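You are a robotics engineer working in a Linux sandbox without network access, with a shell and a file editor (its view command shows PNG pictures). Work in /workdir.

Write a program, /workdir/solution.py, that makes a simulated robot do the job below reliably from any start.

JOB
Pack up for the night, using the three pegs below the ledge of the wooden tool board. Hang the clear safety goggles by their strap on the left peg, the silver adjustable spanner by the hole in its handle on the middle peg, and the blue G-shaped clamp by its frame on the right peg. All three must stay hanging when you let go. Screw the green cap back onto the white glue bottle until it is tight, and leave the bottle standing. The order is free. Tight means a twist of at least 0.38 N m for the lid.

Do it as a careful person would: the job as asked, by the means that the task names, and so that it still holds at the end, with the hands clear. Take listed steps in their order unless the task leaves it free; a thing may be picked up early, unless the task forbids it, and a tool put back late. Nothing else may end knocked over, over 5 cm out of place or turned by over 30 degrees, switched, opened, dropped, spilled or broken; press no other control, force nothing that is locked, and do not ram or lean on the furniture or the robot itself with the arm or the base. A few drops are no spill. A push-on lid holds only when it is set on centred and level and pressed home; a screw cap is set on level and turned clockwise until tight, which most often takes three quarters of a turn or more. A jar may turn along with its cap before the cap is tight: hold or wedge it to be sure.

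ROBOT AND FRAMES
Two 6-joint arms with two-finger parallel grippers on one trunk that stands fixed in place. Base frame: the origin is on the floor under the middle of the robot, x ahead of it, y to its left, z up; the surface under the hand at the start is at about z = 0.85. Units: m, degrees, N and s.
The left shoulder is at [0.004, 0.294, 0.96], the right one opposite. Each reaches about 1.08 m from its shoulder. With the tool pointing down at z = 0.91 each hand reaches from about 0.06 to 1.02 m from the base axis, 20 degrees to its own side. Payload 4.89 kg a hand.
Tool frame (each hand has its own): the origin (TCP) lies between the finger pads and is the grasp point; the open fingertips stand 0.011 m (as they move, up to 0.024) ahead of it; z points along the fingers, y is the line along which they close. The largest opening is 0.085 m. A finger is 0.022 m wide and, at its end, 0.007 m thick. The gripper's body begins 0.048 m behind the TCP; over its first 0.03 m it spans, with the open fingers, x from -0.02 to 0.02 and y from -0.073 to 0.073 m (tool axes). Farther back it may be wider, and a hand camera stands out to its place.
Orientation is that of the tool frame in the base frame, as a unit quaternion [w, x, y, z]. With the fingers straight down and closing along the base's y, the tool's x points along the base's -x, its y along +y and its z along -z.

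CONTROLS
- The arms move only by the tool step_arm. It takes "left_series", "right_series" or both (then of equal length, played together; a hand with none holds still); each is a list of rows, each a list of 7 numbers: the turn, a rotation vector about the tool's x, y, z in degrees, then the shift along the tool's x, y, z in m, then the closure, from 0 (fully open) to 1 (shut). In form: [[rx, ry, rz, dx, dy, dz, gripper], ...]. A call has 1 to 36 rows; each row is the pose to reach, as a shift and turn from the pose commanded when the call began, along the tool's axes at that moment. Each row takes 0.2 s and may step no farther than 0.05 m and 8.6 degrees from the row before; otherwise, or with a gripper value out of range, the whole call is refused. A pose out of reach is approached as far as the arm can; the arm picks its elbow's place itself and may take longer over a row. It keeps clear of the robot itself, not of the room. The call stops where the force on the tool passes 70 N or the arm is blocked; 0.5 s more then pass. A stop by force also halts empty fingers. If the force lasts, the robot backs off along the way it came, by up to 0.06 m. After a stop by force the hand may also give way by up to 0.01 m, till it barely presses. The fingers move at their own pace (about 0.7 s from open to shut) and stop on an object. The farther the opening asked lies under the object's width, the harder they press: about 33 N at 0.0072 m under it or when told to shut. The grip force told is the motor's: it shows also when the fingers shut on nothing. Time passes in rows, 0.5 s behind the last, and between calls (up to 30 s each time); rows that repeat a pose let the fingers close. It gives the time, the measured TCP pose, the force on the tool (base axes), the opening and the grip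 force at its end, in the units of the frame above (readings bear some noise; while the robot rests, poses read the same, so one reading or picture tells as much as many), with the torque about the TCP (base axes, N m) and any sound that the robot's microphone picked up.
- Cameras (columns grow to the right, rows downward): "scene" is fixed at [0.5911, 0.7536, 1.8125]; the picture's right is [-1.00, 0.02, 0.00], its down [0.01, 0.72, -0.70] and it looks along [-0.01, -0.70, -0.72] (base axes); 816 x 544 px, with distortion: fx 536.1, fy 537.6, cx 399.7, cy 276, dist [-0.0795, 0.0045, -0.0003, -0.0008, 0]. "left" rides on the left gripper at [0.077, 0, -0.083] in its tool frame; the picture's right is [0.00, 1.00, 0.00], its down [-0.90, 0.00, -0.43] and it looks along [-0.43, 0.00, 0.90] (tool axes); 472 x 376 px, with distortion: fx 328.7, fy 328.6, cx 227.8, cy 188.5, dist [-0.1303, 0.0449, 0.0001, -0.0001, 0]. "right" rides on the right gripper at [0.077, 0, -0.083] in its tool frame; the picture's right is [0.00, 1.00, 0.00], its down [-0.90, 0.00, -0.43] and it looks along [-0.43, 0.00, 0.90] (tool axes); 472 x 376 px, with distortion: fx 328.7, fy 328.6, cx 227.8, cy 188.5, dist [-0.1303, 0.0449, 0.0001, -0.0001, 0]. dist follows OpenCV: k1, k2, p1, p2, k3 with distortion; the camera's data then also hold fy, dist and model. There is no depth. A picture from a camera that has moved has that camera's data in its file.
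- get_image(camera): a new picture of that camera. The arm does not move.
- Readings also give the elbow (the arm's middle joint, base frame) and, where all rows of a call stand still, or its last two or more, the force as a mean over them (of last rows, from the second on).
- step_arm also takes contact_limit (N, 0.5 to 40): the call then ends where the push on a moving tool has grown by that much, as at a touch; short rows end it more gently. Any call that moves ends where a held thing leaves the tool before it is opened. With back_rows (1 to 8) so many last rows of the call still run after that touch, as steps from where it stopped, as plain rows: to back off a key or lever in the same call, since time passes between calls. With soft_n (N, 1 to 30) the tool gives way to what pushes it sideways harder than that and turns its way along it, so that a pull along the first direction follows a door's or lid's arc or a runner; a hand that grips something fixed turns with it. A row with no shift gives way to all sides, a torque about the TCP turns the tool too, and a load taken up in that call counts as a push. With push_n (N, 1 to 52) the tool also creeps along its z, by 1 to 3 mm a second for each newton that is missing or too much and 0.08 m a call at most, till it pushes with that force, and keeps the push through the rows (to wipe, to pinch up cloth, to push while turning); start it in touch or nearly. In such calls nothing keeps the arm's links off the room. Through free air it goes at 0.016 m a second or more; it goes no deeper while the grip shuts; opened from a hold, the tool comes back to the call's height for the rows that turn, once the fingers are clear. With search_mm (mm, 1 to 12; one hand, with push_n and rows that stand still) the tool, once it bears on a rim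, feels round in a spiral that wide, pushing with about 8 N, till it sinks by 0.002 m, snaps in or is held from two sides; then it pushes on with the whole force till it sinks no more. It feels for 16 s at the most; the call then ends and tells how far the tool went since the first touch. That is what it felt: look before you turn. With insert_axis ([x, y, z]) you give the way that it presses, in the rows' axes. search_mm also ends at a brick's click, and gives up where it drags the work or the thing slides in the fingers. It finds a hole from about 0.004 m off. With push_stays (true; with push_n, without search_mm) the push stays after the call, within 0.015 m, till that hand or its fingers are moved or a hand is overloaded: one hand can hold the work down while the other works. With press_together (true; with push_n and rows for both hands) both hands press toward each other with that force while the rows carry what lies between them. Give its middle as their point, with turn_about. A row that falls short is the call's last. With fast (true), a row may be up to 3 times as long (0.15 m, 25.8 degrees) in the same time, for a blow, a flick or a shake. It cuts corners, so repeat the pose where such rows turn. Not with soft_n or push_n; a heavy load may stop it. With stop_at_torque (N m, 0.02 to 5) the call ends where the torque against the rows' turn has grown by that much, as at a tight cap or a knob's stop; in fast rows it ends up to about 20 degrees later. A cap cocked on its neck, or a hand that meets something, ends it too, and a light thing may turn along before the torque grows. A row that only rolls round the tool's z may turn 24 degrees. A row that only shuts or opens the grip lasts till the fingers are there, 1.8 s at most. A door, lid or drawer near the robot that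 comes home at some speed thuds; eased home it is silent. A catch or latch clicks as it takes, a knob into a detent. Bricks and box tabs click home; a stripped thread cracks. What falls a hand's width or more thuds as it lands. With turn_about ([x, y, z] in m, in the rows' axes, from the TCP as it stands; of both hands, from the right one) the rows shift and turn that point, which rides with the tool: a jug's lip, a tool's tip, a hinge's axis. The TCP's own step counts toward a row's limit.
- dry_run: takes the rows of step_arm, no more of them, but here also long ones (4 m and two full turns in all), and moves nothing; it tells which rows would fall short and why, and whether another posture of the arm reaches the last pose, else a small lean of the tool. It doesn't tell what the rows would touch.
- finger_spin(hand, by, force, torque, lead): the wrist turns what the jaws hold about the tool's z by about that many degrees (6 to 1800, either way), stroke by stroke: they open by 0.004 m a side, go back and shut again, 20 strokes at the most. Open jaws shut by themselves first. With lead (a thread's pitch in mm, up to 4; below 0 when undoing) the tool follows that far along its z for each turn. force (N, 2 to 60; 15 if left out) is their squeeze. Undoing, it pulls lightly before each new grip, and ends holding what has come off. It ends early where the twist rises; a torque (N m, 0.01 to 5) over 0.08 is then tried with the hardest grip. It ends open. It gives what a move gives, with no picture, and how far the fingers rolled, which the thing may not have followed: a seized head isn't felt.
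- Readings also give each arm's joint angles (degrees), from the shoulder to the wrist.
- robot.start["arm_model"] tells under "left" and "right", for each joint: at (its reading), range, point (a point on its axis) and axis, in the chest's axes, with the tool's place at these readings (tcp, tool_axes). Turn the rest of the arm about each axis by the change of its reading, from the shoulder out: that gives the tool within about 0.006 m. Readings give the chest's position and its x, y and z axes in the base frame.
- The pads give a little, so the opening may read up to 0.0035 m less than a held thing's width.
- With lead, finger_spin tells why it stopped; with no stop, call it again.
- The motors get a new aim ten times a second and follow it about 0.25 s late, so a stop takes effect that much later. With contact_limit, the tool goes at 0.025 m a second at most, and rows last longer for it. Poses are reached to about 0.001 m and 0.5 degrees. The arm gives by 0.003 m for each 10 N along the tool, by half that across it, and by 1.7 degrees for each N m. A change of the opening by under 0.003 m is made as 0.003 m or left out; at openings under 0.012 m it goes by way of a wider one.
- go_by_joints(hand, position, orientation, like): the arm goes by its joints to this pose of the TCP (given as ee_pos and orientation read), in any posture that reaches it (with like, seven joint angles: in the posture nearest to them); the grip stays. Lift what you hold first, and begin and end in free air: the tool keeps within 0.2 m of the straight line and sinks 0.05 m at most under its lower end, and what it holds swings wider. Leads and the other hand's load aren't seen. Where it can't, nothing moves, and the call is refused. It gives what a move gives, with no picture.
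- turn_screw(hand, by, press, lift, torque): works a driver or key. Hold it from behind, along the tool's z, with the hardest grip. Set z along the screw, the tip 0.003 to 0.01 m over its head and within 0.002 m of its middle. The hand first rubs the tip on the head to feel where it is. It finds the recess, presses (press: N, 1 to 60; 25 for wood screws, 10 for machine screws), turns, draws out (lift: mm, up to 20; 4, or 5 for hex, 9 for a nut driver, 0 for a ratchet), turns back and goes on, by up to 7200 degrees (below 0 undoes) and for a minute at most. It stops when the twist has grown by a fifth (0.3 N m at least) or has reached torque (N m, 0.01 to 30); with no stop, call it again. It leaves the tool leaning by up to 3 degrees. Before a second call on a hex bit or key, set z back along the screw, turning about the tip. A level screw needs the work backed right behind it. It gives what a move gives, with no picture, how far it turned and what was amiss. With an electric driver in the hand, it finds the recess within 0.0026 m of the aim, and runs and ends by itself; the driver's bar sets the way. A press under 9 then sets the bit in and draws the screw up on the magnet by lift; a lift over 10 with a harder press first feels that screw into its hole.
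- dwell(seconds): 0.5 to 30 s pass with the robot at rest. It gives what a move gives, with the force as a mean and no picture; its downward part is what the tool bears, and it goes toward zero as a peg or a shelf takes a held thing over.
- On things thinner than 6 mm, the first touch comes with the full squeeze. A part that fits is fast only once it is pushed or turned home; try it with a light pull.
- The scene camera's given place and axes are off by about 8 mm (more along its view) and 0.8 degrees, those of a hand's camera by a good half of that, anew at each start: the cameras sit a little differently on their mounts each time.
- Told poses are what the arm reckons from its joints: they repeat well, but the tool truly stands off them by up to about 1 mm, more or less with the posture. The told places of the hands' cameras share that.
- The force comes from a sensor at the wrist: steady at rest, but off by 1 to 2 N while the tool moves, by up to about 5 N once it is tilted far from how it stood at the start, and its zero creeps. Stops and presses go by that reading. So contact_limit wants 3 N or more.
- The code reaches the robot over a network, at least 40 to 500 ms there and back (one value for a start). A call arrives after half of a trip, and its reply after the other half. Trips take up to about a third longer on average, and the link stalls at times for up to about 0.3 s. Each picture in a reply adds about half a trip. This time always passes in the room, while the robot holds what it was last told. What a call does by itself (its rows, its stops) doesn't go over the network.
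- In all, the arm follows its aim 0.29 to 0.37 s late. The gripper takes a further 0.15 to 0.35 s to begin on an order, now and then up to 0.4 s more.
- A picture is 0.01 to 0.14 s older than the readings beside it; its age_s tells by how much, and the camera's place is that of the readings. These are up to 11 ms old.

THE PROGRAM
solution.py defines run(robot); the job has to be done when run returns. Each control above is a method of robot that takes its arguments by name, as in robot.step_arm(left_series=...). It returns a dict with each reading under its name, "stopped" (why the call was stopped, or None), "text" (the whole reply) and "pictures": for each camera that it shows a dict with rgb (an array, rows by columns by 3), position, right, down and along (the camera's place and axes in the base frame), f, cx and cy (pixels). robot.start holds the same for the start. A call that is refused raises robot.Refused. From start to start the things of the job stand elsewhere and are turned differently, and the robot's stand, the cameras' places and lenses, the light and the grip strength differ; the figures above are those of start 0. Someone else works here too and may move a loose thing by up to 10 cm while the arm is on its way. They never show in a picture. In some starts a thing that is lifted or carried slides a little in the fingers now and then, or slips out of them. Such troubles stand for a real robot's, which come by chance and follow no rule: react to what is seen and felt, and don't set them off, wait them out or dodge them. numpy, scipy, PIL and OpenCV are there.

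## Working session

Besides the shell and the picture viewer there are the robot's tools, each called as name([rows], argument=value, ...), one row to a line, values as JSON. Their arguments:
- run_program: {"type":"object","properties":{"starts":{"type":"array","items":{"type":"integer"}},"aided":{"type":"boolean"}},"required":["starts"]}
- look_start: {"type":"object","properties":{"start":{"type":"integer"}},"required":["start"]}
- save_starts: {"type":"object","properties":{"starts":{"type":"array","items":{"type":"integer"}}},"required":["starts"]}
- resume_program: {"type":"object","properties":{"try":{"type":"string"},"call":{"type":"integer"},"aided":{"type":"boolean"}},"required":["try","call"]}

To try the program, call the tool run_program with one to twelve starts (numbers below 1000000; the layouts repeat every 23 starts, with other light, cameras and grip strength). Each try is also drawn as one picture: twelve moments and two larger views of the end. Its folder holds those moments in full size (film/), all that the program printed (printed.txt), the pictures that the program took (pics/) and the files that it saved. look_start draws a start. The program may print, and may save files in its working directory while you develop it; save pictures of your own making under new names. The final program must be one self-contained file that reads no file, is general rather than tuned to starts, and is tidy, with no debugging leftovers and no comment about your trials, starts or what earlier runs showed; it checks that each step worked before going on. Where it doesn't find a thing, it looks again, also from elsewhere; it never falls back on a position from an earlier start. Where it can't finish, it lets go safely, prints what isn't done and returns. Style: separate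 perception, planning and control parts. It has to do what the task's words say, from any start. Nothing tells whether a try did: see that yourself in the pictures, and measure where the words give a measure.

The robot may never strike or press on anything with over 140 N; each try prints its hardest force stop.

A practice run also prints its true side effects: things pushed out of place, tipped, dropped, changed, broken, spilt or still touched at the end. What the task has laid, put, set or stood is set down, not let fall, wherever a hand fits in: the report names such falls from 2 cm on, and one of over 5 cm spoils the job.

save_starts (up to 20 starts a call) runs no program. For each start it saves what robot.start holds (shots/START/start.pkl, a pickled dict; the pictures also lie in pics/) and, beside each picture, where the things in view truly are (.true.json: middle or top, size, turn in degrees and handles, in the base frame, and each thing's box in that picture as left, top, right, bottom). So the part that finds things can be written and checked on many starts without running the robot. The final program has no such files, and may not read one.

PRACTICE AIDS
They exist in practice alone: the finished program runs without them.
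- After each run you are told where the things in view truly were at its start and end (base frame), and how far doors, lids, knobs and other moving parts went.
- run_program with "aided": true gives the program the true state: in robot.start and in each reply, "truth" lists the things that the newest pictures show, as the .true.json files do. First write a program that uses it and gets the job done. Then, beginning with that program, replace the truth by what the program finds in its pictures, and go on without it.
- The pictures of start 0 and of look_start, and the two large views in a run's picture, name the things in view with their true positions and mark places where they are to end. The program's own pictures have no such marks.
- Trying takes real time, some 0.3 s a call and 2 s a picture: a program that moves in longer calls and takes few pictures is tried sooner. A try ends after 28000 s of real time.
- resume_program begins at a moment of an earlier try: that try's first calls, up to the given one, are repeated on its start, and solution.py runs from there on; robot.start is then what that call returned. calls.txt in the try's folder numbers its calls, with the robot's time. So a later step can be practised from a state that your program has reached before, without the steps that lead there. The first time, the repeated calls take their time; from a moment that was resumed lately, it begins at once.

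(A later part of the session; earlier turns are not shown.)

run_program(starts=[552,576,600,624,648,672,696,720,744,768,792,816], aided=true)

```text
start 552: the program ran to its end; ended at 419 s after 218 calls; force stops 0; side effects: none; picture: runs/031_start552/film.png
truly, at the start (base frame, m): g clamp middle [0.372, -0.392, 0.863], turned -3.0 degrees; adjustable spanner middle [0.34, -0.013, 0.858], turned -9.0 degrees; safety goggles middle [0.344, 0.216, 0.887], turned -92.0 degrees; glue bottle middle [0.439, -0.282, 0.934], turned -25.0 degrees
truly, at the end (base frame, m): g clamp middle [0.372, -0.393, 0.863], turned -4.0 degrees; adjustable spanner middle [0.998, 0.051, 1.132], turned 144.0 degrees; middle peg top [1.01, 0.05, 1.229], turned -90.0 degrees; safety goggles middle [1.005, 0.3, 1.15], turned -91.0 degrees; glue bottle middle [0.438, -0.282, 0.934], turned -25.0 degrees; lid middle [0.438, -0.282, 1.014], turned 85.0 degrees; oak rail middle [0.57, -0.4, 0.865], turned -97.0 degrees; dowelled rail middle [0.62, 0.43, 0.87], turned -90.0 degrees; glue brush middle [0.67, -0.38, 0.857], turned -90.0 degrees; drill feed lever middle [0.724, 0.722, 1.376], turned to -0.0 degrees (shut 0.0, open 100.0); wood shaving middle [0.54, -0.6, 0.852], turned -128.0 degrees; drill guard middle [0.652, 0.802, 1.189], turned to 0.0 degrees (shut 0.0, open 100.0)
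truly, parts that move: right dowel slides from 0 (shut) to 14 (open) mm: 0 at the start, 0 to 0 on the way, 0 at the end; left dowel slides from 0 (shut) to 14 (open) mm: 0 at the start, 0 to 0 on the way, 0 at the end; drill feed lever turns from 0 (shut) to 100 (open) degrees: -0 at the start, -0 to -0 on the way, -0 at the end; drill guard turns from 0 (shut) to 100 (open) degrees: 0 at the start, 0 to 0 on the way, 0 at the end; drill chuck turns from 0 (shut) to 360 (open) degrees: 0 at the start, 0 to 0 on the way, 0 at the end; middle bench drawer slides from 0 (shut) to 360 (open) mm: 0 at the start, 0 to 0 on the way, 0 at the end; drill quill slides from 0 (shut) to 60 (open) mm: -0 at the start, -0 to -0 on the way, -0 at the end
Setback: a pose is out of the right arm's reach.
Setback: a pose is out of the right arm's reach.
Setback: a pose is out of the right arm's reach.
Setback: a pose is out of the right arm's reach.
Setback: a pose is out of the right arm's reach.
Setback: a pose is out of the right arm's reach.
Setback: a pose is out of the right arm's reach.
Setback: a pose is out of the right arm's reach.
Setback: a pose is out of the right arm's reach.
Setback: a pose is out of the right arm's reach.
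Not done: hanging the clamp: a pose is out of the right arm's reach

start 576: the program ran to its end; ended at 482 s after 207 calls; force stops 0; side effects: none; picture: runs/031_start576/film.png
truly, at the start (base frame, m): g clamp middle [0.417, -0.41, 0.863], turned 171.0 degrees; right peg top [1.01, -0.2, 1.229], turned -90.0 degrees; adjustable spanner middle [0.43, -0.02, 0.858], turned -90.0 degrees; middle peg top [1.01, 0.05, 1.229], turned -90.0 degrees; safety goggles middle [0.351, 0.278, 0.887], turned 47.0 degrees; left peg top [1.01, 0.3, 1.229], turned -90.0 degrees; glue bottle middle [0.476, -0.211, 0.934], turned -93.0 degrees; lid middle [0.33, -0.15, 0.858], turned -90.0 degrees
truly, at the end (base frame, m): g clamp middle [1.008, -0.206, 1.154], turned -102.0 degrees; right peg top [1.01, -0.2, 1.229], turned -90.0 degrees; adjustable spanner middle [1.0, 0.052, 1.132], turned 115.0 degrees; middle peg top [1.01, 0.05, 1.229], turned -90.0 degrees; safety goggles middle [0.991, 0.3, 1.152], turned -93.0 degrees; left peg top [1.01, 0.3, 1.229], turned -90.0 degrees; glue bottle middle [0.478, -0.212, 0.934], turned -91.0 degrees; lid middle [0.478, -0.212, 1.014], turned -35.0 degrees; oak rail middle [0.57, -0.4, 0.865], turned -97.0 degrees; dowelled rail middle [0.62, 0.43, 0.87], turned -90.0 degrees; glue brush middle [0.67, -0.38, 0.857], turned -90.0 degrees; drill feed lever middle [0.724, 0.722, 1.376], turned to -0.0 degrees (shut 0.0, open 100.0); wood shaving middle [0.54, -0.6, 0.852], turned -128.0 degrees; drill guard middle [0.652, 0.802, 1.189], turned to 0.0 degrees (shut 0.0, open 100.0)
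truly, parts that move: right dowel slides from 0 (shut) to 14 (open) mm: 0 at the start, 0 to 0 on the way, 0 at the end; left dowel slides from 0 (shut) to 14 (open) mm: 0 at the start, 0 to 0 on the way, 0 at the end; drill feed lever turns from 0 (shut) to 100 (open) degrees: -0 at the start, -0 to -0 on the way, -0 at the end; drill guard turns from 0 (shut) to 100 (open) degrees: 0 at the start, 0 to 0 on the way, 0 at the end; drill chuck turns from 0 (shut) to 360 (open) degrees: 0 at the start, 0 to 0 on the way, 0 at the end; drill quill slides from 0 (shut) to 60 (open) mm: -0 at the start, -0 to -0 on the way, -0 at the end; middle bench drawer slides from 0 (shut) to 360 (open) mm: 0 at the start, 0 to 0 on the way, 0 at the end
Done.

start 600: the program ran to its end; ended at 485 s after 241 calls; force stops 0; side effects: none; picture: runs/031_start600/film.png
truly, at the start (base frame, m): g clamp middle [0.383, -0.392, 0.863], turned 100.0 degrees; right peg top [1.01, -0.25, 1.229], turned -90.0 degrees; adjustable spanner middle [0.454, -0.076, 0.858], turned 83.0 degrees; middle peg top [1.01, 0.0, 1.229], turned -90.0 degrees; safety goggles middle [0.371, 0.279, 0.887], turned 102.0 degrees; left peg top [1.01, 0.25, 1.229], turned -90.0 degrees; glue bottle middle [0.342, -0.097, 0.934], turned 62.0 degrees
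truly, at the end (base frame, m): g clamp middle [1.006, -0.256, 1.154], turned -96.0 degrees; right peg top [1.01, -0.25, 1.229], turned -90.0 degrees; adjustable spanner middle [0.998, 0.001, 1.132], turned 172.0 degrees; middle peg top [1.01, 0.0, 1.229], turned -90.0 degrees; safety goggles middle [1.001, 0.248, 1.151], turned -91.0 degrees; left peg top [1.01, 0.25, 1.229], turned -90.0 degrees; glue bottle middle [0.322, -0.092, 0.934], turned 62.0 degrees; oak rail middle [0.57, -0.45, 0.865], turned -97.0 degrees; drill feed lever middle [0.724, 0.672, 1.376], turned to -0.0 degrees (shut 0.0, open 100.0); dowelled rail middle [0.62, 0.38, 0.87], turned -90.0 degrees; drill guard middle [0.652, 0.752, 1.189], turned to 0.0 degrees (shut 0.0, open 100.0); drill quill middle [0.7, 0.75, 1.284], slid to -0.0 (shut 0.0, open 0.06); drill chuck middle [0.7, 0.75, 1.192], turned to 0.0 degrees (shut 0.0, open 360.0); glue brush middle [0.67, -0.43, 0.857], turned -90.0 degrees; walnut offcut middle [0.38, 0.57, 0.862], turned -90.0 degrees; ash offcut middle [0.315, 0.54, 0.862], turned -60.0 degrees
truly, parts that move: right dowel slides from 0 (shut) to 14 (open) mm: 0 at the start, 0 to 0 on the way, 0 at the end; left dowel slides from 0 (shut) to 14 (open) mm: 0 at the start, 0 to 0 on the way, 0 at the end; drill feed lever turns from 0 (shut) to 100 (open) degrees: -0 at the start, -0 to -0 on the way, -0 at the end; drill guard turns from 0 (shut) to 100 (open) degrees: 0 at the start, 0 to 0 on the way, 0 at the end; drill chuck turns from 0 (shut) to 360 (open) degrees: 0 at the start, 0 to 0 on the way, 0 at the end; drill quill slides from 0 (shut) to 60 (open) mm: -0 at the start, -0 to -0 on the way, -0 at the end; middle bench drawer slides from 0 (shut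) to 360 (open) mm: 0 at the start, 0 to 0 on the way, 0 at the end
Done.

start 624: the program ran to its end; ended at 466 s after 237 calls; force stops 0; side effects: none; picture: runs/031_start624/film.png
truly, at the start (base frame, m): g clamp middle [0.385, -0.311, 0.863], turned 135.0 degrees; right peg top [1.06, -0.2, 1.229], turned -90.0 degrees; adjustable spanner middle [0.436, 0.027, 0.858], turned -3.0 degrees; middle peg top [1.06, 0.05, 1.229], turned -90.0 degrees; safety goggles middle [0.392, 0.319, 0.887], turned 81.0 degrees; left peg top [1.06, 0.3, 1.229], turned -90.0 degrees; glue bottle middle [0.416, -0.063, 0.934], turned 151.0 degrees; lid middle [0.38, -0.15, 0.858], turned -90.0 degrees
truly, at the end (base frame, m): g clamp middle [1.061, -0.206, 1.154], turned -103.0 degrees; right peg top [1.06, -0.2, 1.229], turned -90.0 degrees; adjustable spanner middle [1.049, 0.052, 1.132], turned 135.0 degrees; middle peg top [1.06, 0.05, 1.229], turned -90.0 degrees; safety goggles middle [1.055, 0.301, 1.151], turned -97.0 degrees; left peg top [1.06, 0.3, 1.229], turned -90.0 degrees; glue bottle middle [0.471, -0.087, 0.934], turned 156.0 degrees; lid middle [0.471, -0.087, 1.014], turned -131.0 degrees; oak rail middle [0.62, -0.4, 0.865], turned -97.0 degrees; dowelled rail middle [0.67, 0.43, 0.87], turned -90.0 degrees; ash offcut middle [0.365, 0.59, 0.862], turned -60.0 degrees; walnut offcut middle [0.43, 0.62, 0.862], turned -90.0 degrees; glue brush middle [0.72, -0.38, 0.857], turned -90.0 degrees; wood shaving middle [0.59, -0.6, 0.852], turned -128.0 degrees
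truly, parts that move: left dowel slides from 0 (shut) to 14 (open) mm: 0 at the start, 0 to 0 on the way, 0 at the end; right dowel slides from 0 (shut) to 14 (open) mm: 0 at the start, 0 to 0 on the way, 0 at the end; left bench drawer slides from 0 (shut) to 360 (open) mm: 0 at the start, 0 to 0 on the way, 0 at the end; middle bench drawer slides from 0 (shut) to 360 (open) mm: 0 at the start, 0 to 0 on the way, 0 at the end; drill feed lever turns from 0 (shut) to 100 (open) degrees: -0 at the start, -0 to -0 on the way, -0 at the end; right bench drawer slides from 0 (shut) to 360 (open) mm: 0 at the start, 0 to 0 on the way, 0 at the end
Done.

start 648: the program ran to its end; ended at 450 s after 219 calls; force stops 0; side effects: none; picture: runs/031_start648/film.png
truly, at the start (base frame, m): g clamp middle [0.388, -0.41, 0.863], turned 119.0 degrees; right peg top [1.01, -0.25, 1.229], turned -90.0 degrees; adjustable spanner middle [0.431, -0.034, 0.858], turned -80.0 degrees; middle peg top [1.01, 0.0, 1.229], turned -90.0 degrees; safety goggles middle [0.357, 0.239, 0.887], turned -100.0 degrees; left peg top [1.01, 0.25, 1.229], turned -90.0 degrees; glue bottle middle [0.339, -0.055, 0.934], turned -93.0 degrees; lid middle [0.33, -0.2, 0.858], turned -90.0 degrees
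truly, at the end (base frame, m): g clamp middle [1.007, -0.256, 1.154], turned -99.0 degrees; right peg top [1.01, -0.25, 1.229], turned -90.0 degrees; adjustable spanner middle [0.998, 0.002, 1.132], turned 131.0 degrees; middle peg top [1.01, 0.0, 1.229], turned -90.0 degrees; safety goggles middle [1.002, 0.249, 1.151], turned -100.0 degrees; left peg top [1.01, 0.25, 1.229], turned -90.0 degrees; glue bottle middle [0.308, -0.054, 0.934], turned -94.0 degrees; left dowel middle [0.62, 0.45, 0.898], slid to 0.0 (shut 0.0, open 0.014); right dowel middle [0.62, 0.31, 0.898], slid to 0.0 (shut 0.0, open 0.014); oak rail middle [0.57, -0.45, 0.865], turned -97.0 degrees; drill feed lever middle [0.724, 0.672, 1.376], turned to -0.0 degrees (shut 0.0, open 100.0); dowelled rail middle [0.62, 0.38, 0.87], turned -90.0 degrees; glue brush middle [0.67, -0.43, 0.857], turned -90.0 degrees; ash offcut middle [0.315, 0.54, 0.862], turned -60.0 degrees; walnut board middle [0.6, -0.19, 0.861], turned -82.0 degrees; lid middle [0.308, -0.054, 1.014], turned 121.0 degrees
truly, parts that move: right dowel slides from 0 (shut) to 14 (open) mm: 0 at the start, 0 to 0 on the way, 0 at the end; left dowel slides from 0 (shut) to 14 (open) mm: 0 at the start, 0 to 0 on the way, 0 at the end; drill feed lever turns from 0 (shut) to 100 (open) degrees: -0 at the start, -0 to -0 on the way, -0 at the end; middle bench drawer slides from 0 (shut) to 360 (open) mm: 0 at the start, 0 to 0 on the way, 0 at the end
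Done.

start 672: the program ran to its end; ended at 409 s after 214 calls; force stops 0; side effects: none; picture: runs/031_start672/film.png
truly, at the start (base frame, m): g clamp middle [0.39, -0.39, 0.863], turned 123.0 degrees; right peg top [1.01, -0.25, 1.229], turned -90.0 degrees; adjustable spanner middle [0.43, -0.07, 0.858], turned -90.0 degrees; middle peg top [1.01, 0.0, 1.229], turned -90.0 degrees; safety goggles middle [0.344, 0.163, 0.887], turned 83.0 degrees; left peg top [1.01, 0.25, 1.229], turned -90.0 degrees; glue bottle middle [0.48, -0.21, 0.934], turned -90.0 degrees
truly, at the end (base frame, m): g clamp middle [1.009, -0.256, 1.154], turned -101.0 degrees; right peg top [1.01, -0.25, 1.229], turned -90.0 degrees; adjustable spanner middle [1.001, 0.001, 1.132], turned -176.0 degrees; middle peg top [1.01, 0.0, 1.229], turned -90.0 degrees; safety goggles middle [1.001, 0.252, 1.151], turned -104.0 degrees; left peg top [1.01, 0.25, 1.229], turned -90.0 degrees; glue bottle middle [0.48, -0.21, 0.934], turned -90.0 degrees; lid middle [0.48, -0.21, 1.014], turned -27.0 degrees; oak rail middle [0.57, -0.45, 0.865], turned -97.0 degrees; drill feed lever middle [0.724, 0.672, 1.376], turned to -0.0 degrees (shut 0.0, open 100.0); dowelled rail middle [0.62, 0.38, 0.87], turned -90.0 degrees; drill guard middle [0.652, 0.752, 1.189], turned to 0.0 degrees (shut 0.0, open 100.0); drill quill middle [0.7, 0.75, 1.284], slid to -0.0 (shut 0.0, open 0.06); drill chuck middle [0.7, 0.75, 1.192], turned to 0.0 degrees (shut 0.0, open 360.0); glue brush middle [0.67, -0.43, 0.857], turned -90.0 degrees; walnut offcut middle [0.38, 0.57, 0.862], turned -90.0 degrees
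truly, parts that move: right dowel slides from 0 (shut) to 14 (open) mm: 0 at the start, 0 to 0 on the way, 0 at the end; left dowel slides from 0 (shut) to 14 (open) mm: 0 at the start, 0 to 0 on the way, 0 at the end; drill feed lever turns from 0 (shut) to 100 (open) degrees: -0 at the start, -0 to -0 on the way, -0 at the end; drill guard turns from 0 (shut) to 100 (open) degrees: 0 at the start, 0 to 0 on the way, 0 at the end; drill chuck turns from 0 (shut) to 360 (open) degrees: 0 at the start, 0 to 0 on the way, 0 at the end; drill quill slides from 0 (shut) to 60 (open) mm: -0 at the start, -0 to -0 on the way, -0 at the end; middle bench drawer slides from 0 (shut) to 360 (open) mm: 0 at the start, 0 to 0 on the way, 0 at the end; left bench drawer slides from 0 (shut) to 360 (open) mm: 0 at the start, 0 to 0 on the way, 0 at the end
Done.

start 696: the program ran to its end; ended at 433 s after 227 calls; force stops 0; side effects: none; picture: runs/031_start696/film.png
truly, at the start (base frame, m): g clamp middle [0.321, -0.343, 0.863], turned 48.0 degrees; right peg top [1.01, -0.25, 1.229], turned -90.0 degrees; adjustable spanner middle [0.393, -0.079, 0.858], turned 167.0 degrees; middle peg top [1.01, 0.0, 1.229], turned -90.0 degrees; safety goggles middle [0.322, 0.129, 0.887], turned 178.0 degrees; left peg top [1.01, 0.25, 1.229], turned -90.0 degrees; glue bottle middle [0.48, -0.21, 0.934], turned -90.0 degrees
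truly, at the end (base frame, m): g clamp middle [1.007, -0.256, 1.154], turned -114.0 degrees; right peg top [1.01, -0.25, 1.229], turned -90.0 degrees; adjustable spanner middle [1.002, 0.002, 1.131], turned 137.0 degrees; middle peg top [1.01, 0.0, 1.229], turned -90.0 degrees; safety goggles middle [0.995, 0.25, 1.151], turned -93.0 degrees; left peg top [1.01, 0.25, 1.229], turned -90.0 degrees; glue bottle middle [0.481, -0.21, 0.934], turned -90.0 degrees; lid middle [0.481, -0.21, 1.014], turned -23.0 degrees; oak rail middle [0.57, -0.45, 0.865], turned -97.0 degrees; drill feed lever middle [0.724, 0.672, 1.376], turned to -0.0 degrees (shut 0.0, open 100.0); dowelled rail middle [0.62, 0.38, 0.87], turned -90.0 degrees; drill guard middle [0.652, 0.752, 1.189], turned to 0.0 degrees (shut 0.0, open 100.0); drill quill middle [0.7, 0.75, 1.284], slid to -0.0 (shut 0.0, open 0.06); drill chuck middle [0.7, 0.75, 1.192], turned to 0.0 degrees (shut 0.0, open 360.0); glue brush middle [0.67, -0.43, 0.857], turned -90.0 degrees; walnut board middle [0.6, -0.19, 0.861], turned -82.0 degrees
truly, parts that move: right dowel slides from 0 (shut) to 14 (open) mm: 0 at the start, 0 to 0 on the way, 0 at the end; drill feed lever turns from 0 (shut) to 100 (open) degrees: -0 at the start, -0 to -0 on the way, -0 at the end; drill quill slides from 0 (shut) to 60 (open) mm: -0 at the start, -0 to -0 on the way, -0 at the end; middle bench drawer slides from 0 (shut) to 360 (open) mm: 0 at the start, 0 to 0 on the way, 0 at the end; drill guard turns from 0 (shut) to 100 (open) degrees: 0 at the start, 0 to 0 on the way, 0 at the end; drill chuck turns from 0 (shut) to 360 (open) degrees: 0 at the start, 0 to 0 on the way, 0 at the end
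Setback: the cap slipped out of the fingers.
Done.

start 720: the program ran to its end; ended at 463 s after 218 calls; force stops 0; side effects: none; picture: runs/031_start720/film.png
truly, at the start (base frame, m): g clamp middle [0.316, -0.347, 0.863], turned 122.0 degrees; adjustable spanner middle [0.341, -0.01, 0.858], turned 34.0 degrees; safety goggles middle [0.291, 0.269, 0.887], turned 165.0 degrees; glue bottle middle [0.376, -0.17, 0.934], turned -52.0 degrees
truly, at the end (base frame, m): g clamp middle [0.955, -0.256, 1.154], turned -100.0 degrees; adjustable spanner middle [0.949, 0.0, 1.132], turned -156.0 degrees; middle peg top [0.96, 0.0, 1.229], turned -90.0 degrees; safety goggles middle [0.951, 0.249, 1.151], turned -102.0 degrees; glue bottle middle [0.396, -0.17, 0.934], turned -53.0 degrees; lid middle [0.396, -0.17, 1.014], turned -140.0 degrees; left dowel middle [0.57, 0.45, 0.898], slid to 0.0 (shut 0.0, open 0.014); right dowel middle [0.57, 0.31, 0.898], slid to 0.0 (shut 0.0, open 0.014); drill feed lever middle [0.674, 0.672, 1.376], turned to -0.0 degrees (shut 0.0, open 100.0); dowelled rail middle [0.57, 0.38, 0.87], turned -90.0 degrees; oak rail middle [0.52, -0.45, 0.865], turned -97.0 degrees; drill guard middle [0.602, 0.752, 1.189], turned to 0.0 degrees (shut 0.0, open 100.0); drill quill middle [0.65, 0.75, 1.284], slid to -0.0 (shut 0.0, open 0.06); drill chuck middle [0.65, 0.75, 1.192], turned to 0.0 degrees (shut 0.0, open 360.0); glue brush middle [0.62, -0.43, 0.857], turned -90.0 degrees; glue pot middle [0.7, -0.39, 0.873], turned -90.0 degrees
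truly, parts that move: right dowel slides from 0 (shut) to 14 (open) mm: 0 at the start, 0 to 0 on the way, 0 at the end; left dowel slides from 0 (shut) to 14 (open) mm: 0 at the start, 0 to 0 on the way, 0 at the end; drill feed lever turns from 0 (shut) to 100 (open) degrees: -0 at the start, -0 to -0 on the way, -0 at the end; drill guard turns from 0 (shut) to 100 (open) degrees: 0 at the start, 0 to 0 on the way, 0 at the end; drill chuck turns from 0 (shut) to 360 (open) degrees: 0 at the start, 0 to 0 on the way, 0 at the end; drill quill slides from 0 (shut) to 60 (open) mm: -0 at the start, -0 to -0 on the way, -0 at the end
Done.

start 744: the program ran to its end; ended at 515 s after 217 calls; force stops 0; side effects: none; picture: runs/031_start744/film.png
truly, at the start (base frame, m): g clamp middle [0.408, -0.422, 0.863], turned 91.0 degrees; right peg top [1.01, -0.3, 1.229], turned -90.0 degrees; adjustable spanner middle [0.447, -0.134, 0.858], turned -112.0 degrees; middle peg top [1.01, -0.05, 1.229], turned -90.0 degrees; safety goggles middle [0.364, 0.188, 0.887], turned 5.0 degrees; left peg top [1.01, 0.2, 1.229], turned -90.0 degrees; glue bottle middle [0.325, -0.168, 0.934], turned -176.0 degrees; lid middle [0.33, -0.25, 0.858], turned -90.0 degrees
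truly, at the end (base frame, m): g clamp middle [1.007, -0.306, 1.154], turned -98.0 degrees; right peg top [1.01, -0.3, 1.229], turned -90.0 degrees; adjustable spanner middle [0.999, -0.05, 1.132], turned -159.0 degrees; middle peg top [1.01, -0.05, 1.229], turned -90.0 degrees; safety goggles middle [1.002, 0.199, 1.151], turned -99.0 degrees; left peg top [1.01, 0.2, 1.229], turned -90.0 degrees; glue bottle middle [0.347, -0.13, 0.934], turned -177.0 degrees; drill guard middle [0.652, 0.702, 1.189], turned to 0.0 degrees (shut 0.0, open 100.0); drill feed lever middle [0.724, 0.622, 1.376], turned to -0.0 degrees (shut 0.0, open 100.0); lid middle [0.347, -0.13, 1.014], turned 169.0 degrees; drill quill middle [0.7, 0.7, 1.284], slid to -0.0 (shut 0.0, open 0.06); drill chuck middle [0.7, 0.7, 1.192], turned to 0.0 degrees (shut 0.0, open 360.0); right dowel middle [0.62, 0.26, 0.898], slid to 0.0 (shut 0.0, open 0.014); oak rail middle [0.57, -0.5, 0.865], turned -97.0 degrees; dowelled rail middle [0.62, 0.33, 0.87], turned -90.0 degrees; walnut offcut middle [0.38, 0.52, 0.862], turned -90.0 degrees
truly, parts that move: right dowel slides from 0 (shut) to 14 (open) mm: 0 at the start, 0 to 0 on the way, 0 at the end; left dowel slides from 0 (shut) to 14 (open) mm: 0 at the start, 0 to 0 on the way, 0 at the end; drill guard turns from 0 (shut) to 100 (open) degrees: 0 at the start, 0 to 0 on the way, 0 at the end; drill feed lever turns from 0 (shut) to 100 (open) degrees: -0 at the start, -0 to -0 on the way, -0 at the end; drill chuck turns from 0 (shut) to 360 (open) degrees: 0 at the start, 0 to 0 on the way, 0 at the end; drill quill slides from 0 (shut) to 60 (open) mm: -0 at the start, -0 to -0 on the way, -0 at the end; middle bench drawer slides from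 0 (shut) to 360 (open) mm: 0 at the start, 0 to 0 on the way, 0 at the end
Done.

start 768: the program ran to its end; ended at 409 s after 205 calls; force stops 0; side effects: none; picture: runs/031_start768/film.png
truly, at the start (base frame, m): g clamp middle [0.345, -0.437, 0.863], turned -86.0 degrees; right peg top [1.01, -0.3, 1.229], turned -90.0 degrees; adjustable spanner middle [0.396, -0.067, 0.858], turned -143.0 degrees; middle peg top [1.01, -0.05, 1.229], turned -90.0 degrees; safety goggles middle [0.38, 0.195, 0.887], turned -26.0 degrees; left peg top [1.01, 0.2, 1.229], turned -90.0 degrees; glue bottle middle [0.48, -0.26, 0.934], turned -90.0 degrees
truly, at the end (base frame, m): g clamp middle [1.008, -0.307, 1.154], turned -100.0 degrees; right peg top [1.01, -0.3, 1.229], turned -90.0 degrees; adjustable spanner middle [1.003, -0.049, 1.131], turned 178.0 degrees; middle peg top [1.01, -0.05, 1.229], turned -90.0 degrees; safety goggles middle [1.002, 0.2, 1.151], turned -96.0 degrees; left peg top [1.01, 0.2, 1.229], turned -90.0 degrees; glue bottle middle [0.481, -0.261, 0.934], turned -90.0 degrees; lid middle [0.481, -0.261, 1.014], turned -34.0 degrees; drill guard middle [0.652, 0.702, 1.189], turned to 0.0 degrees (shut 0.0, open 100.0); drill feed lever middle [0.724, 0.622, 1.376], turned to -0.0 degrees (shut 0.0, open 100.0); drill quill middle [0.7, 0.7, 1.284], slid to -0.0 (shut 0.0, open 0.06); drill chuck middle [0.7, 0.7, 1.192], turned to 0.0 degrees (shut 0.0, open 360.0); oak rail middle [0.57, -0.5, 0.865], turned -97.0 degrees; dowelled rail middle [0.62, 0.33, 0.87], turned -90.0 degrees; walnut block middle [0.48, 0.58, 0.867], turned -96.0 degrees; walnut board middle [0.6, -0.24, 0.861], turned -82.0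 degrees
truly, parts that move: right dowel slides from 0 (shut) to 14 (open) mm: 0 at the start, 0 to 0 on the way, 0 at the end; left dowel slides from 0 (shut) to 14 (open) mm: 0 at the start, 0 to 0 on the way, 0 at the end; drill guard turns from 0 (shut) to 100 (open) degrees: 0 at the start, 0 to 0 on the way, 0 at the end; drill feed lever turns from 0 (shut) to 100 (open) degrees: -0 at the start, -0 to -0 on the way, -0 at the end; drill chuck turns from 0 (shut) to 360 (open) degrees: 0 at the start, 0 to 0 on the way, 0 at the end; drill quill slides from 0 (shut) to 60 (open) mm: -0 at the start, -0 to -0 on the way, -0 at the end
Done.

start 792: the program ran to its end; ended at 464 s after 261 calls; force stops 0; side effects: none; picture: runs/031_start792/film.png
truly, at the start (base frame, m): g clamp middle [0.32, -0.38, 0.863], turned 43.0 degrees; right peg top [0.96, -0.25, 1.229], turned -90.0 degrees; adjustable spanner middle [0.329, -0.042, 0.858], turned 89.0 degrees; middle peg top [0.96, 0.0, 1.229], turned -90.0 degrees; safety goggles middle [0.288, 0.277, 0.887], turned -63.0 degrees; left peg top [0.96, 0.25, 1.229], turned -90.0 degrees; glue bottle middle [0.43, -0.21, 0.934], turned -90.0 degrees; lid middle [0.28, -0.2, 0.858], turned -90.0 degrees
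truly, at the end (base frame, m): g clamp middle [0.961, -0.255, 1.154], turned -91.0 degrees; right peg top [0.96, -0.25, 1.229], turned -90.0 degrees; adjustable spanner middle [0.95, 0.0, 1.132], turned -173.0 degrees; middle peg top [0.96, 0.0, 1.229], turned -90.0 degrees; safety goggles middle [0.951, 0.25, 1.151], turned -101.0 degrees; left peg top [0.96, 0.25, 1.229], turned -90.0 degrees; glue bottle middle [0.429, -0.21, 0.934], turned -91.0 degrees; lid middle [0.429, -0.21, 1.014], turned -28.0 degrees; drill feed lever middle [0.674, 0.672, 1.376], turned to -0.0 degrees (shut 0.0, open 100.0); dowelled rail middle [0.57, 0.38, 0.87], turned -90.0 degrees; oak rail middle [0.52, -0.45, 0.865], turned -97.0 degrees; drill chuck middle [0.65, 0.75, 1.192], turned to 0.0 degrees (shut 0.0, open 360.0); drill quill middle [0.65, 0.75, 1.284], slid to -0.0 (shut 0.0, open 0.06); glue brush middle [0.62, -0.43, 0.857], turned -90.0 degrees; glue pot middle [0.7, -0.39, 0.873], turned -90.0 degrees; walnut board middle [0.55, -0.19, 0.861], turned -82.0 degrees
truly, parts that move: right dowel slides from 0 (shut) to 14 (open) mm: 0 at the start, 0 to 0 on the way, 0 at the end; left dowel slides from 0 (shut) to 14 (open) mm: 0 at the start, 0 to 0 on the way, 0 at the end; drill feed lever turns from 0 (shut) to 100 (open) degrees: -0 at the start, -0 to -0 on the way, -0 at the end; drill guard turns from 0 (shut) to 100 (open) degrees: 0 at the start, 0 to 0 on the way, 0 at the end; drill chuck turns from 0 (shut) to 360 (open) degrees: 0 at the start, 0 to 0 on the way, 0 at the end; drill quill slides from 0 (shut) to 60 (open) mm: -0 at the start, -0 to -0 on the way, -0 at the end
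Setback: the goggles slipped out of the fingers.
Setback: the clamp slipped out of the fingers.
Done.

start 816: the program ran to its end; ended at 930 s after 466 calls; force stops 0; side effects: none; picture: runs/031_start816/film.png
truly, at the start (base frame, m): g clamp middle [0.4, -0.35, 0.863], turned -90.0 degrees; right peg top [1.01, -0.25, 1.229], turned -90.0 degrees; adjustable spanner middle [0.439, -0.007, 0.858], turned -92.0 degrees; middle peg top [1.01, 0.0, 1.229], turned -90.0 degrees; safety goggles middle [0.314, 0.314, 0.887], turned 90.0 degrees; left peg top [1.01, 0.25, 1.229], turned -90.0 degrees; glue bottle middle [0.407, -0.2, 0.934], turned -80.0 degrees
truly, at the end (base frame, m): g clamp middle [1.007, -0.256, 1.154], turned -90.0 degrees; right peg top [1.01, -0.25, 1.229], turned -90.0 degrees; adjustable spanner middle [1.001, 0.0, 1.131], turned -164.0 degrees; middle peg top [1.01, 0.0, 1.229], turned -90.0 degrees; safety goggles middle [0.983, 0.248, 1.153], turned -89.0 degrees; left peg top [1.01, 0.25, 1.229], turned -90.0 degrees; glue bottle middle [0.451, -0.2, 0.934], turned -81.0 degrees; lid middle [0.451, -0.2, 1.014], turned -112.0 degrees; left dowel middle [0.62, 0.45, 0.898], slid to 0.0 (shut 0.0, open 0.014); right dowel middle [0.62, 0.31, 0.898], slid to 0.0 (shut 0.0, open 0.014); oak rail middle [0.57, -0.45, 0.865], turned -97.0 degrees; dowelled rail middle [0.62, 0.38, 0.87], turned -90.0 degrees; glue brush middle [0.67, -0.43, 0.857], turned -90.0 degrees; ash offcut middle [0.315, 0.54, 0.862], turned -60.0 degrees; walnut board middle [0.6, -0.19, 0.861], turned -82.0 degrees
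truly, parts that move: right dowel slides from 0 (shut) to 14 (open) mm: 0 at the start, 0 to 0 on the way, 0 at the end; left dowel slides from 0 (shut) to 14 (open) mm: 0 at the start, 0 to 0 on the way, 0 at the end; left bench drawer slides from 0 (shut) to 360 (open) mm: 0 at the start, 0 to 0 on the way, 0 at the end; middle bench drawer slides from 0 (shut) to 360 (open) mm: 0 at the start, 0 to 0 on the way, 0 at the end
Setback: the spanner's hole did not go onto the peg.
Setback: the spanner's hole did not go onto the peg.
Setback: the spanner's hole did not go onto the peg.
Setback: the spanner's hole did not go onto the peg.
Setback: the spanner's hole did not go onto the peg.
Setback: the cap slipped out of the fingers.
Done.
```

```bash
cd /workdir && ls && ls runs | tail -15 && wc -l src/*.py && python3 dev/summ.py 031
```

```text
__pycache__
dev
pics
runs
shots
solution.py
src
start0
v
030_start228
030_start229
030_start231
031_start552
031_start576
031_start600
031_start624
031_start648
031_start672
031_start696
031_start720
031_start744
031_start768
031_start792
031_start816
  114 src/10_geometry.py
  129 src/20_camera.py
  158 src/30_fit.py
  203 src/35_shapes.py
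   59 src/38_pegs.py
   79 src/40_measure.py
  113 src/50_kinematics.py
  266 src/60_planning.py
  125 src/70_arm.py
  643 src/80_job.py
 1889 total
start552 [v21 still go 0.00] go4.5 [v28 inh go 0.94 2,-2,4 r-4,-0] low(0,1,-34) H1.00/-36 | sp21.6 went4/0.0 went29/0.0 low(-2,-0,-28) H0.91/-38 | cl22.4 <<c143 v46 a pose is out of the right arm's reach>> <<c144 v46 a pose is out of the right arm's reach>> <<c145 v46 a pose is out of the right arm's reach>> <<c146 v46 a pose is out of the right arm's reach>> <<c147 v46 a pose is out of the right arm's reach>> <<c148 v46 a pose is out of the right arm's reach>> <<c149 v46 a pose is out of the right arm's reach>> <<c150 v46 a pose is out of the right arm's reach>> <<c151 v46 a pose is out of the right arm's reach>> <<c152 v46 a pose is out of the right arm's reach>> ca29.1 bo59.2 seat-10 turn252 tw3:0.54
start576 go5.2 [v22 inh go 1.00 2,-3,4 r-3,0] low(-2,0,-34) H1.00/-24 | sp21.2 [v29 inh sp 0.92 1,-0,0 r-5,-0] went3/0.0 went29/0.0 low(-1,0,-26) H0.87/-32 | cl21.6 [v41 inh cl 0.96 3,0,-1 r-3,-0] low(-1,-0,-38) H0.97/-38 | ca29.2 bo58.9 seat-4 srch(1,0,-13) turn252 tw3:0.54
start600 go4.5 [v22 inh go 0.94 5,-2,5 r-4,-0] low(-2,-0,-34) H1.00/-33 | bo58.9 aside20 [v33 still sp 0.17] [v39 still sp 0.69] sp21.1 went4/0.0 went30/0.0 low(-2,1,-31) H0.89/-38 | cl22.1 low(-1,-0,-38) H0.97/-38 | ca29.4 bo59.5 seat-12 turn253 tw3:0.53
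start624 go4.3 [v22 inh go 1.00 2,-3,5 r-3,0] low(0,0,-33) H1.00/-37 | bo58.0 aside42 sp21.6 went4/0.0 went30/0.0 low(-2,1,-24) H0.82/-30 | cl21.6 low(-2,-1,-38) H0.98/-41 | bo59.0 aside45 ca29.2 bo59.0 seat-10 turn252 tw3:0.56
start648 go5.2 [v22 inh go 1.00 -2,-2,4 r-3,0] low(1,-0,-33) H1.00/-40 | bo58.0 aside30 sp21.2 went4/0.0 went30/0.0 low(-1,0,-29) H0.87/-37 | cl21.6 low(-2,-1,-38) H0.97/-37 | ca29.2 bo59.6 seat-10 turn253 tw3:0.53
start672 go5.1 [v22 inh go 1.00 1,-3,5 r-3,0] low(-0,-0,-34) H1.00/-40 | sp21.1 went4/0.0 went30/0.0 low(-2,-0,-28) H0.93/-34 | [v39 still cl 0.08] cl21.6 low(-1,-0,-38) H0.97/-39 | ca29.6 bo58.4 seat-9 turn252 tw3:0.55
start696 go4.4 [v22 inh go 1.00 4,-2,4 r-3,-0] low(-2,0,-33) H1.00/-23 | sp21.1 went4/0.0 went30/0.0 low(-2,-1,-28) H0.87/-37 | cl21.6 low(-2,2,-38) H0.98/-37 | ca29.7 <<c161 v47 the cap slipped out of the fingers>> ca29.7 bo58.3 seat-10 turn253 tw3:0.54
start720 go5.3 [v22 inh go 1.00 2,-2,4 r-2,0] low(-0,0,-34) H1.00/-39 | sp21.1 went4/0.0 went30/0.0 low(-2,-1,-30) H0.87/-40 | cl21.6 low(-2,-0,-38) H0.98/-37 | bo59.5 aside20 ca29.5 bo59.5 seat-1 srch(-0,0,-10) turn253 tw3:0.59
start744 go5.1 [v22 inh go 1.00 1,-2,4 r-4,0] low(-0,-1,-33) H1.00/-38 | sp21.8 went4/0.0 went30/0.0 low(-1,-0,-29) H0.83/-35 | cl21.8 low(-2,-0,-38) H0.96/-37 | bo59.2 aside45 ca29.6 bo59.2 seat-0 srch(-0,1,-10) turn253 tw3:0.60
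start768 go4.4 [v22 inh go 1.00 2,-1,3 r-4,-0] low(1,0,-33) H1.00/-36 | sp21.6 went4/0.0 went29/0.0 low(-2,1,-30) H0.81/-40 | cl21.6 low(-2,-0,-38) H0.96/-37 | ca29.6 bo59.6 seat-10 turn253 tw3:0.57
start792 go5.3 <<c66 v26 the goggles slipped out of the fingers>> go5.3 [v33 inh go 1.00 0,-2,3 r-2,0] low(1,0,-34) H1.00/-38 | sp21.3 went4/0.0 went30/0.0 low(-1,-1,-28) H0.93/-36 | cl21.7 <<c163 v52 the clamp slipped out of the fingers>> cl21.7 low(-0,1,-37) H0.99/-42 | ca29.7 bo59.5 seat-11 turn252 tw3:0.54
start816 go4.3 [v22 inh go 0.93 5,-3,5 r-2,-0] low(-4,-0,-33) H1.00/-17 | sp21.5 [v29 inh sp 1.00 3,-0,0 r-5,0] [v30 inh sp 1.00 6,-0,0 r-3,-0] [v32 inh sp 1.00 5,-0,0 r-1,0] went4/0.0 gz gz went30/9.0 <<c116 v36 the spanner's hole did not go onto the peg>> sp21.5 [v40 inh sp 0.97 7,-1,1 r-20,0] [v41 inh sp 0.97 3,0,-0 r-2,-0] [v43 inh sp 1.00 5,0,-0 r2,0] went4/0.0 went30/9.0 <<c160 v47 the spanner's hole did not go onto the peg>> sp21.5 [v51 inh sp 0.97 6,-0,1 r-19,-0] went4/0.0 went30/9.0 <<c204 v58 the spanner's hole did not go onto the peg>> sp21.5 [v62 inh sp 0.94 1,-0,0 r-5,-0] went3/0.0 gz gz gz went9/0.0 <<c247 v69 the spanner's hole did not go onto the peg>> sp21.5 [v73 inh sp 0.97 8,-1,2 r-25,0] [v74 inh sp 0.83 6,0,-0 r-3,0] [v75 inh sp 0.69 3,-0,-0 r5,-0] [v76 inh sp 0.72 -2,0,-0 r-4,0] went4/9.0 [v79 inh sp 0.75 1,0,-0 r-11,0] <<c289 v79 the spanner's hole did not go onto the peg>> sp21.5 [v83 inh sp 1.00 5,-0,0 r-5,-0] went4/0.0 went30/0.0 low(1,-0,-31) H0.81/-37 | cl21.5 [v95 inh cl 0.96 6,-0,-1 r-0,-1] low(-1,-1,-38) H0.97/-39 | bo59.7 aside45 ca29.3 <<c395 v105 the cap slipped out of the fingers>> ca29.3 bo59.7 seat-17 srch(-1,-1,-17) turn253 tw3:0.56
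```

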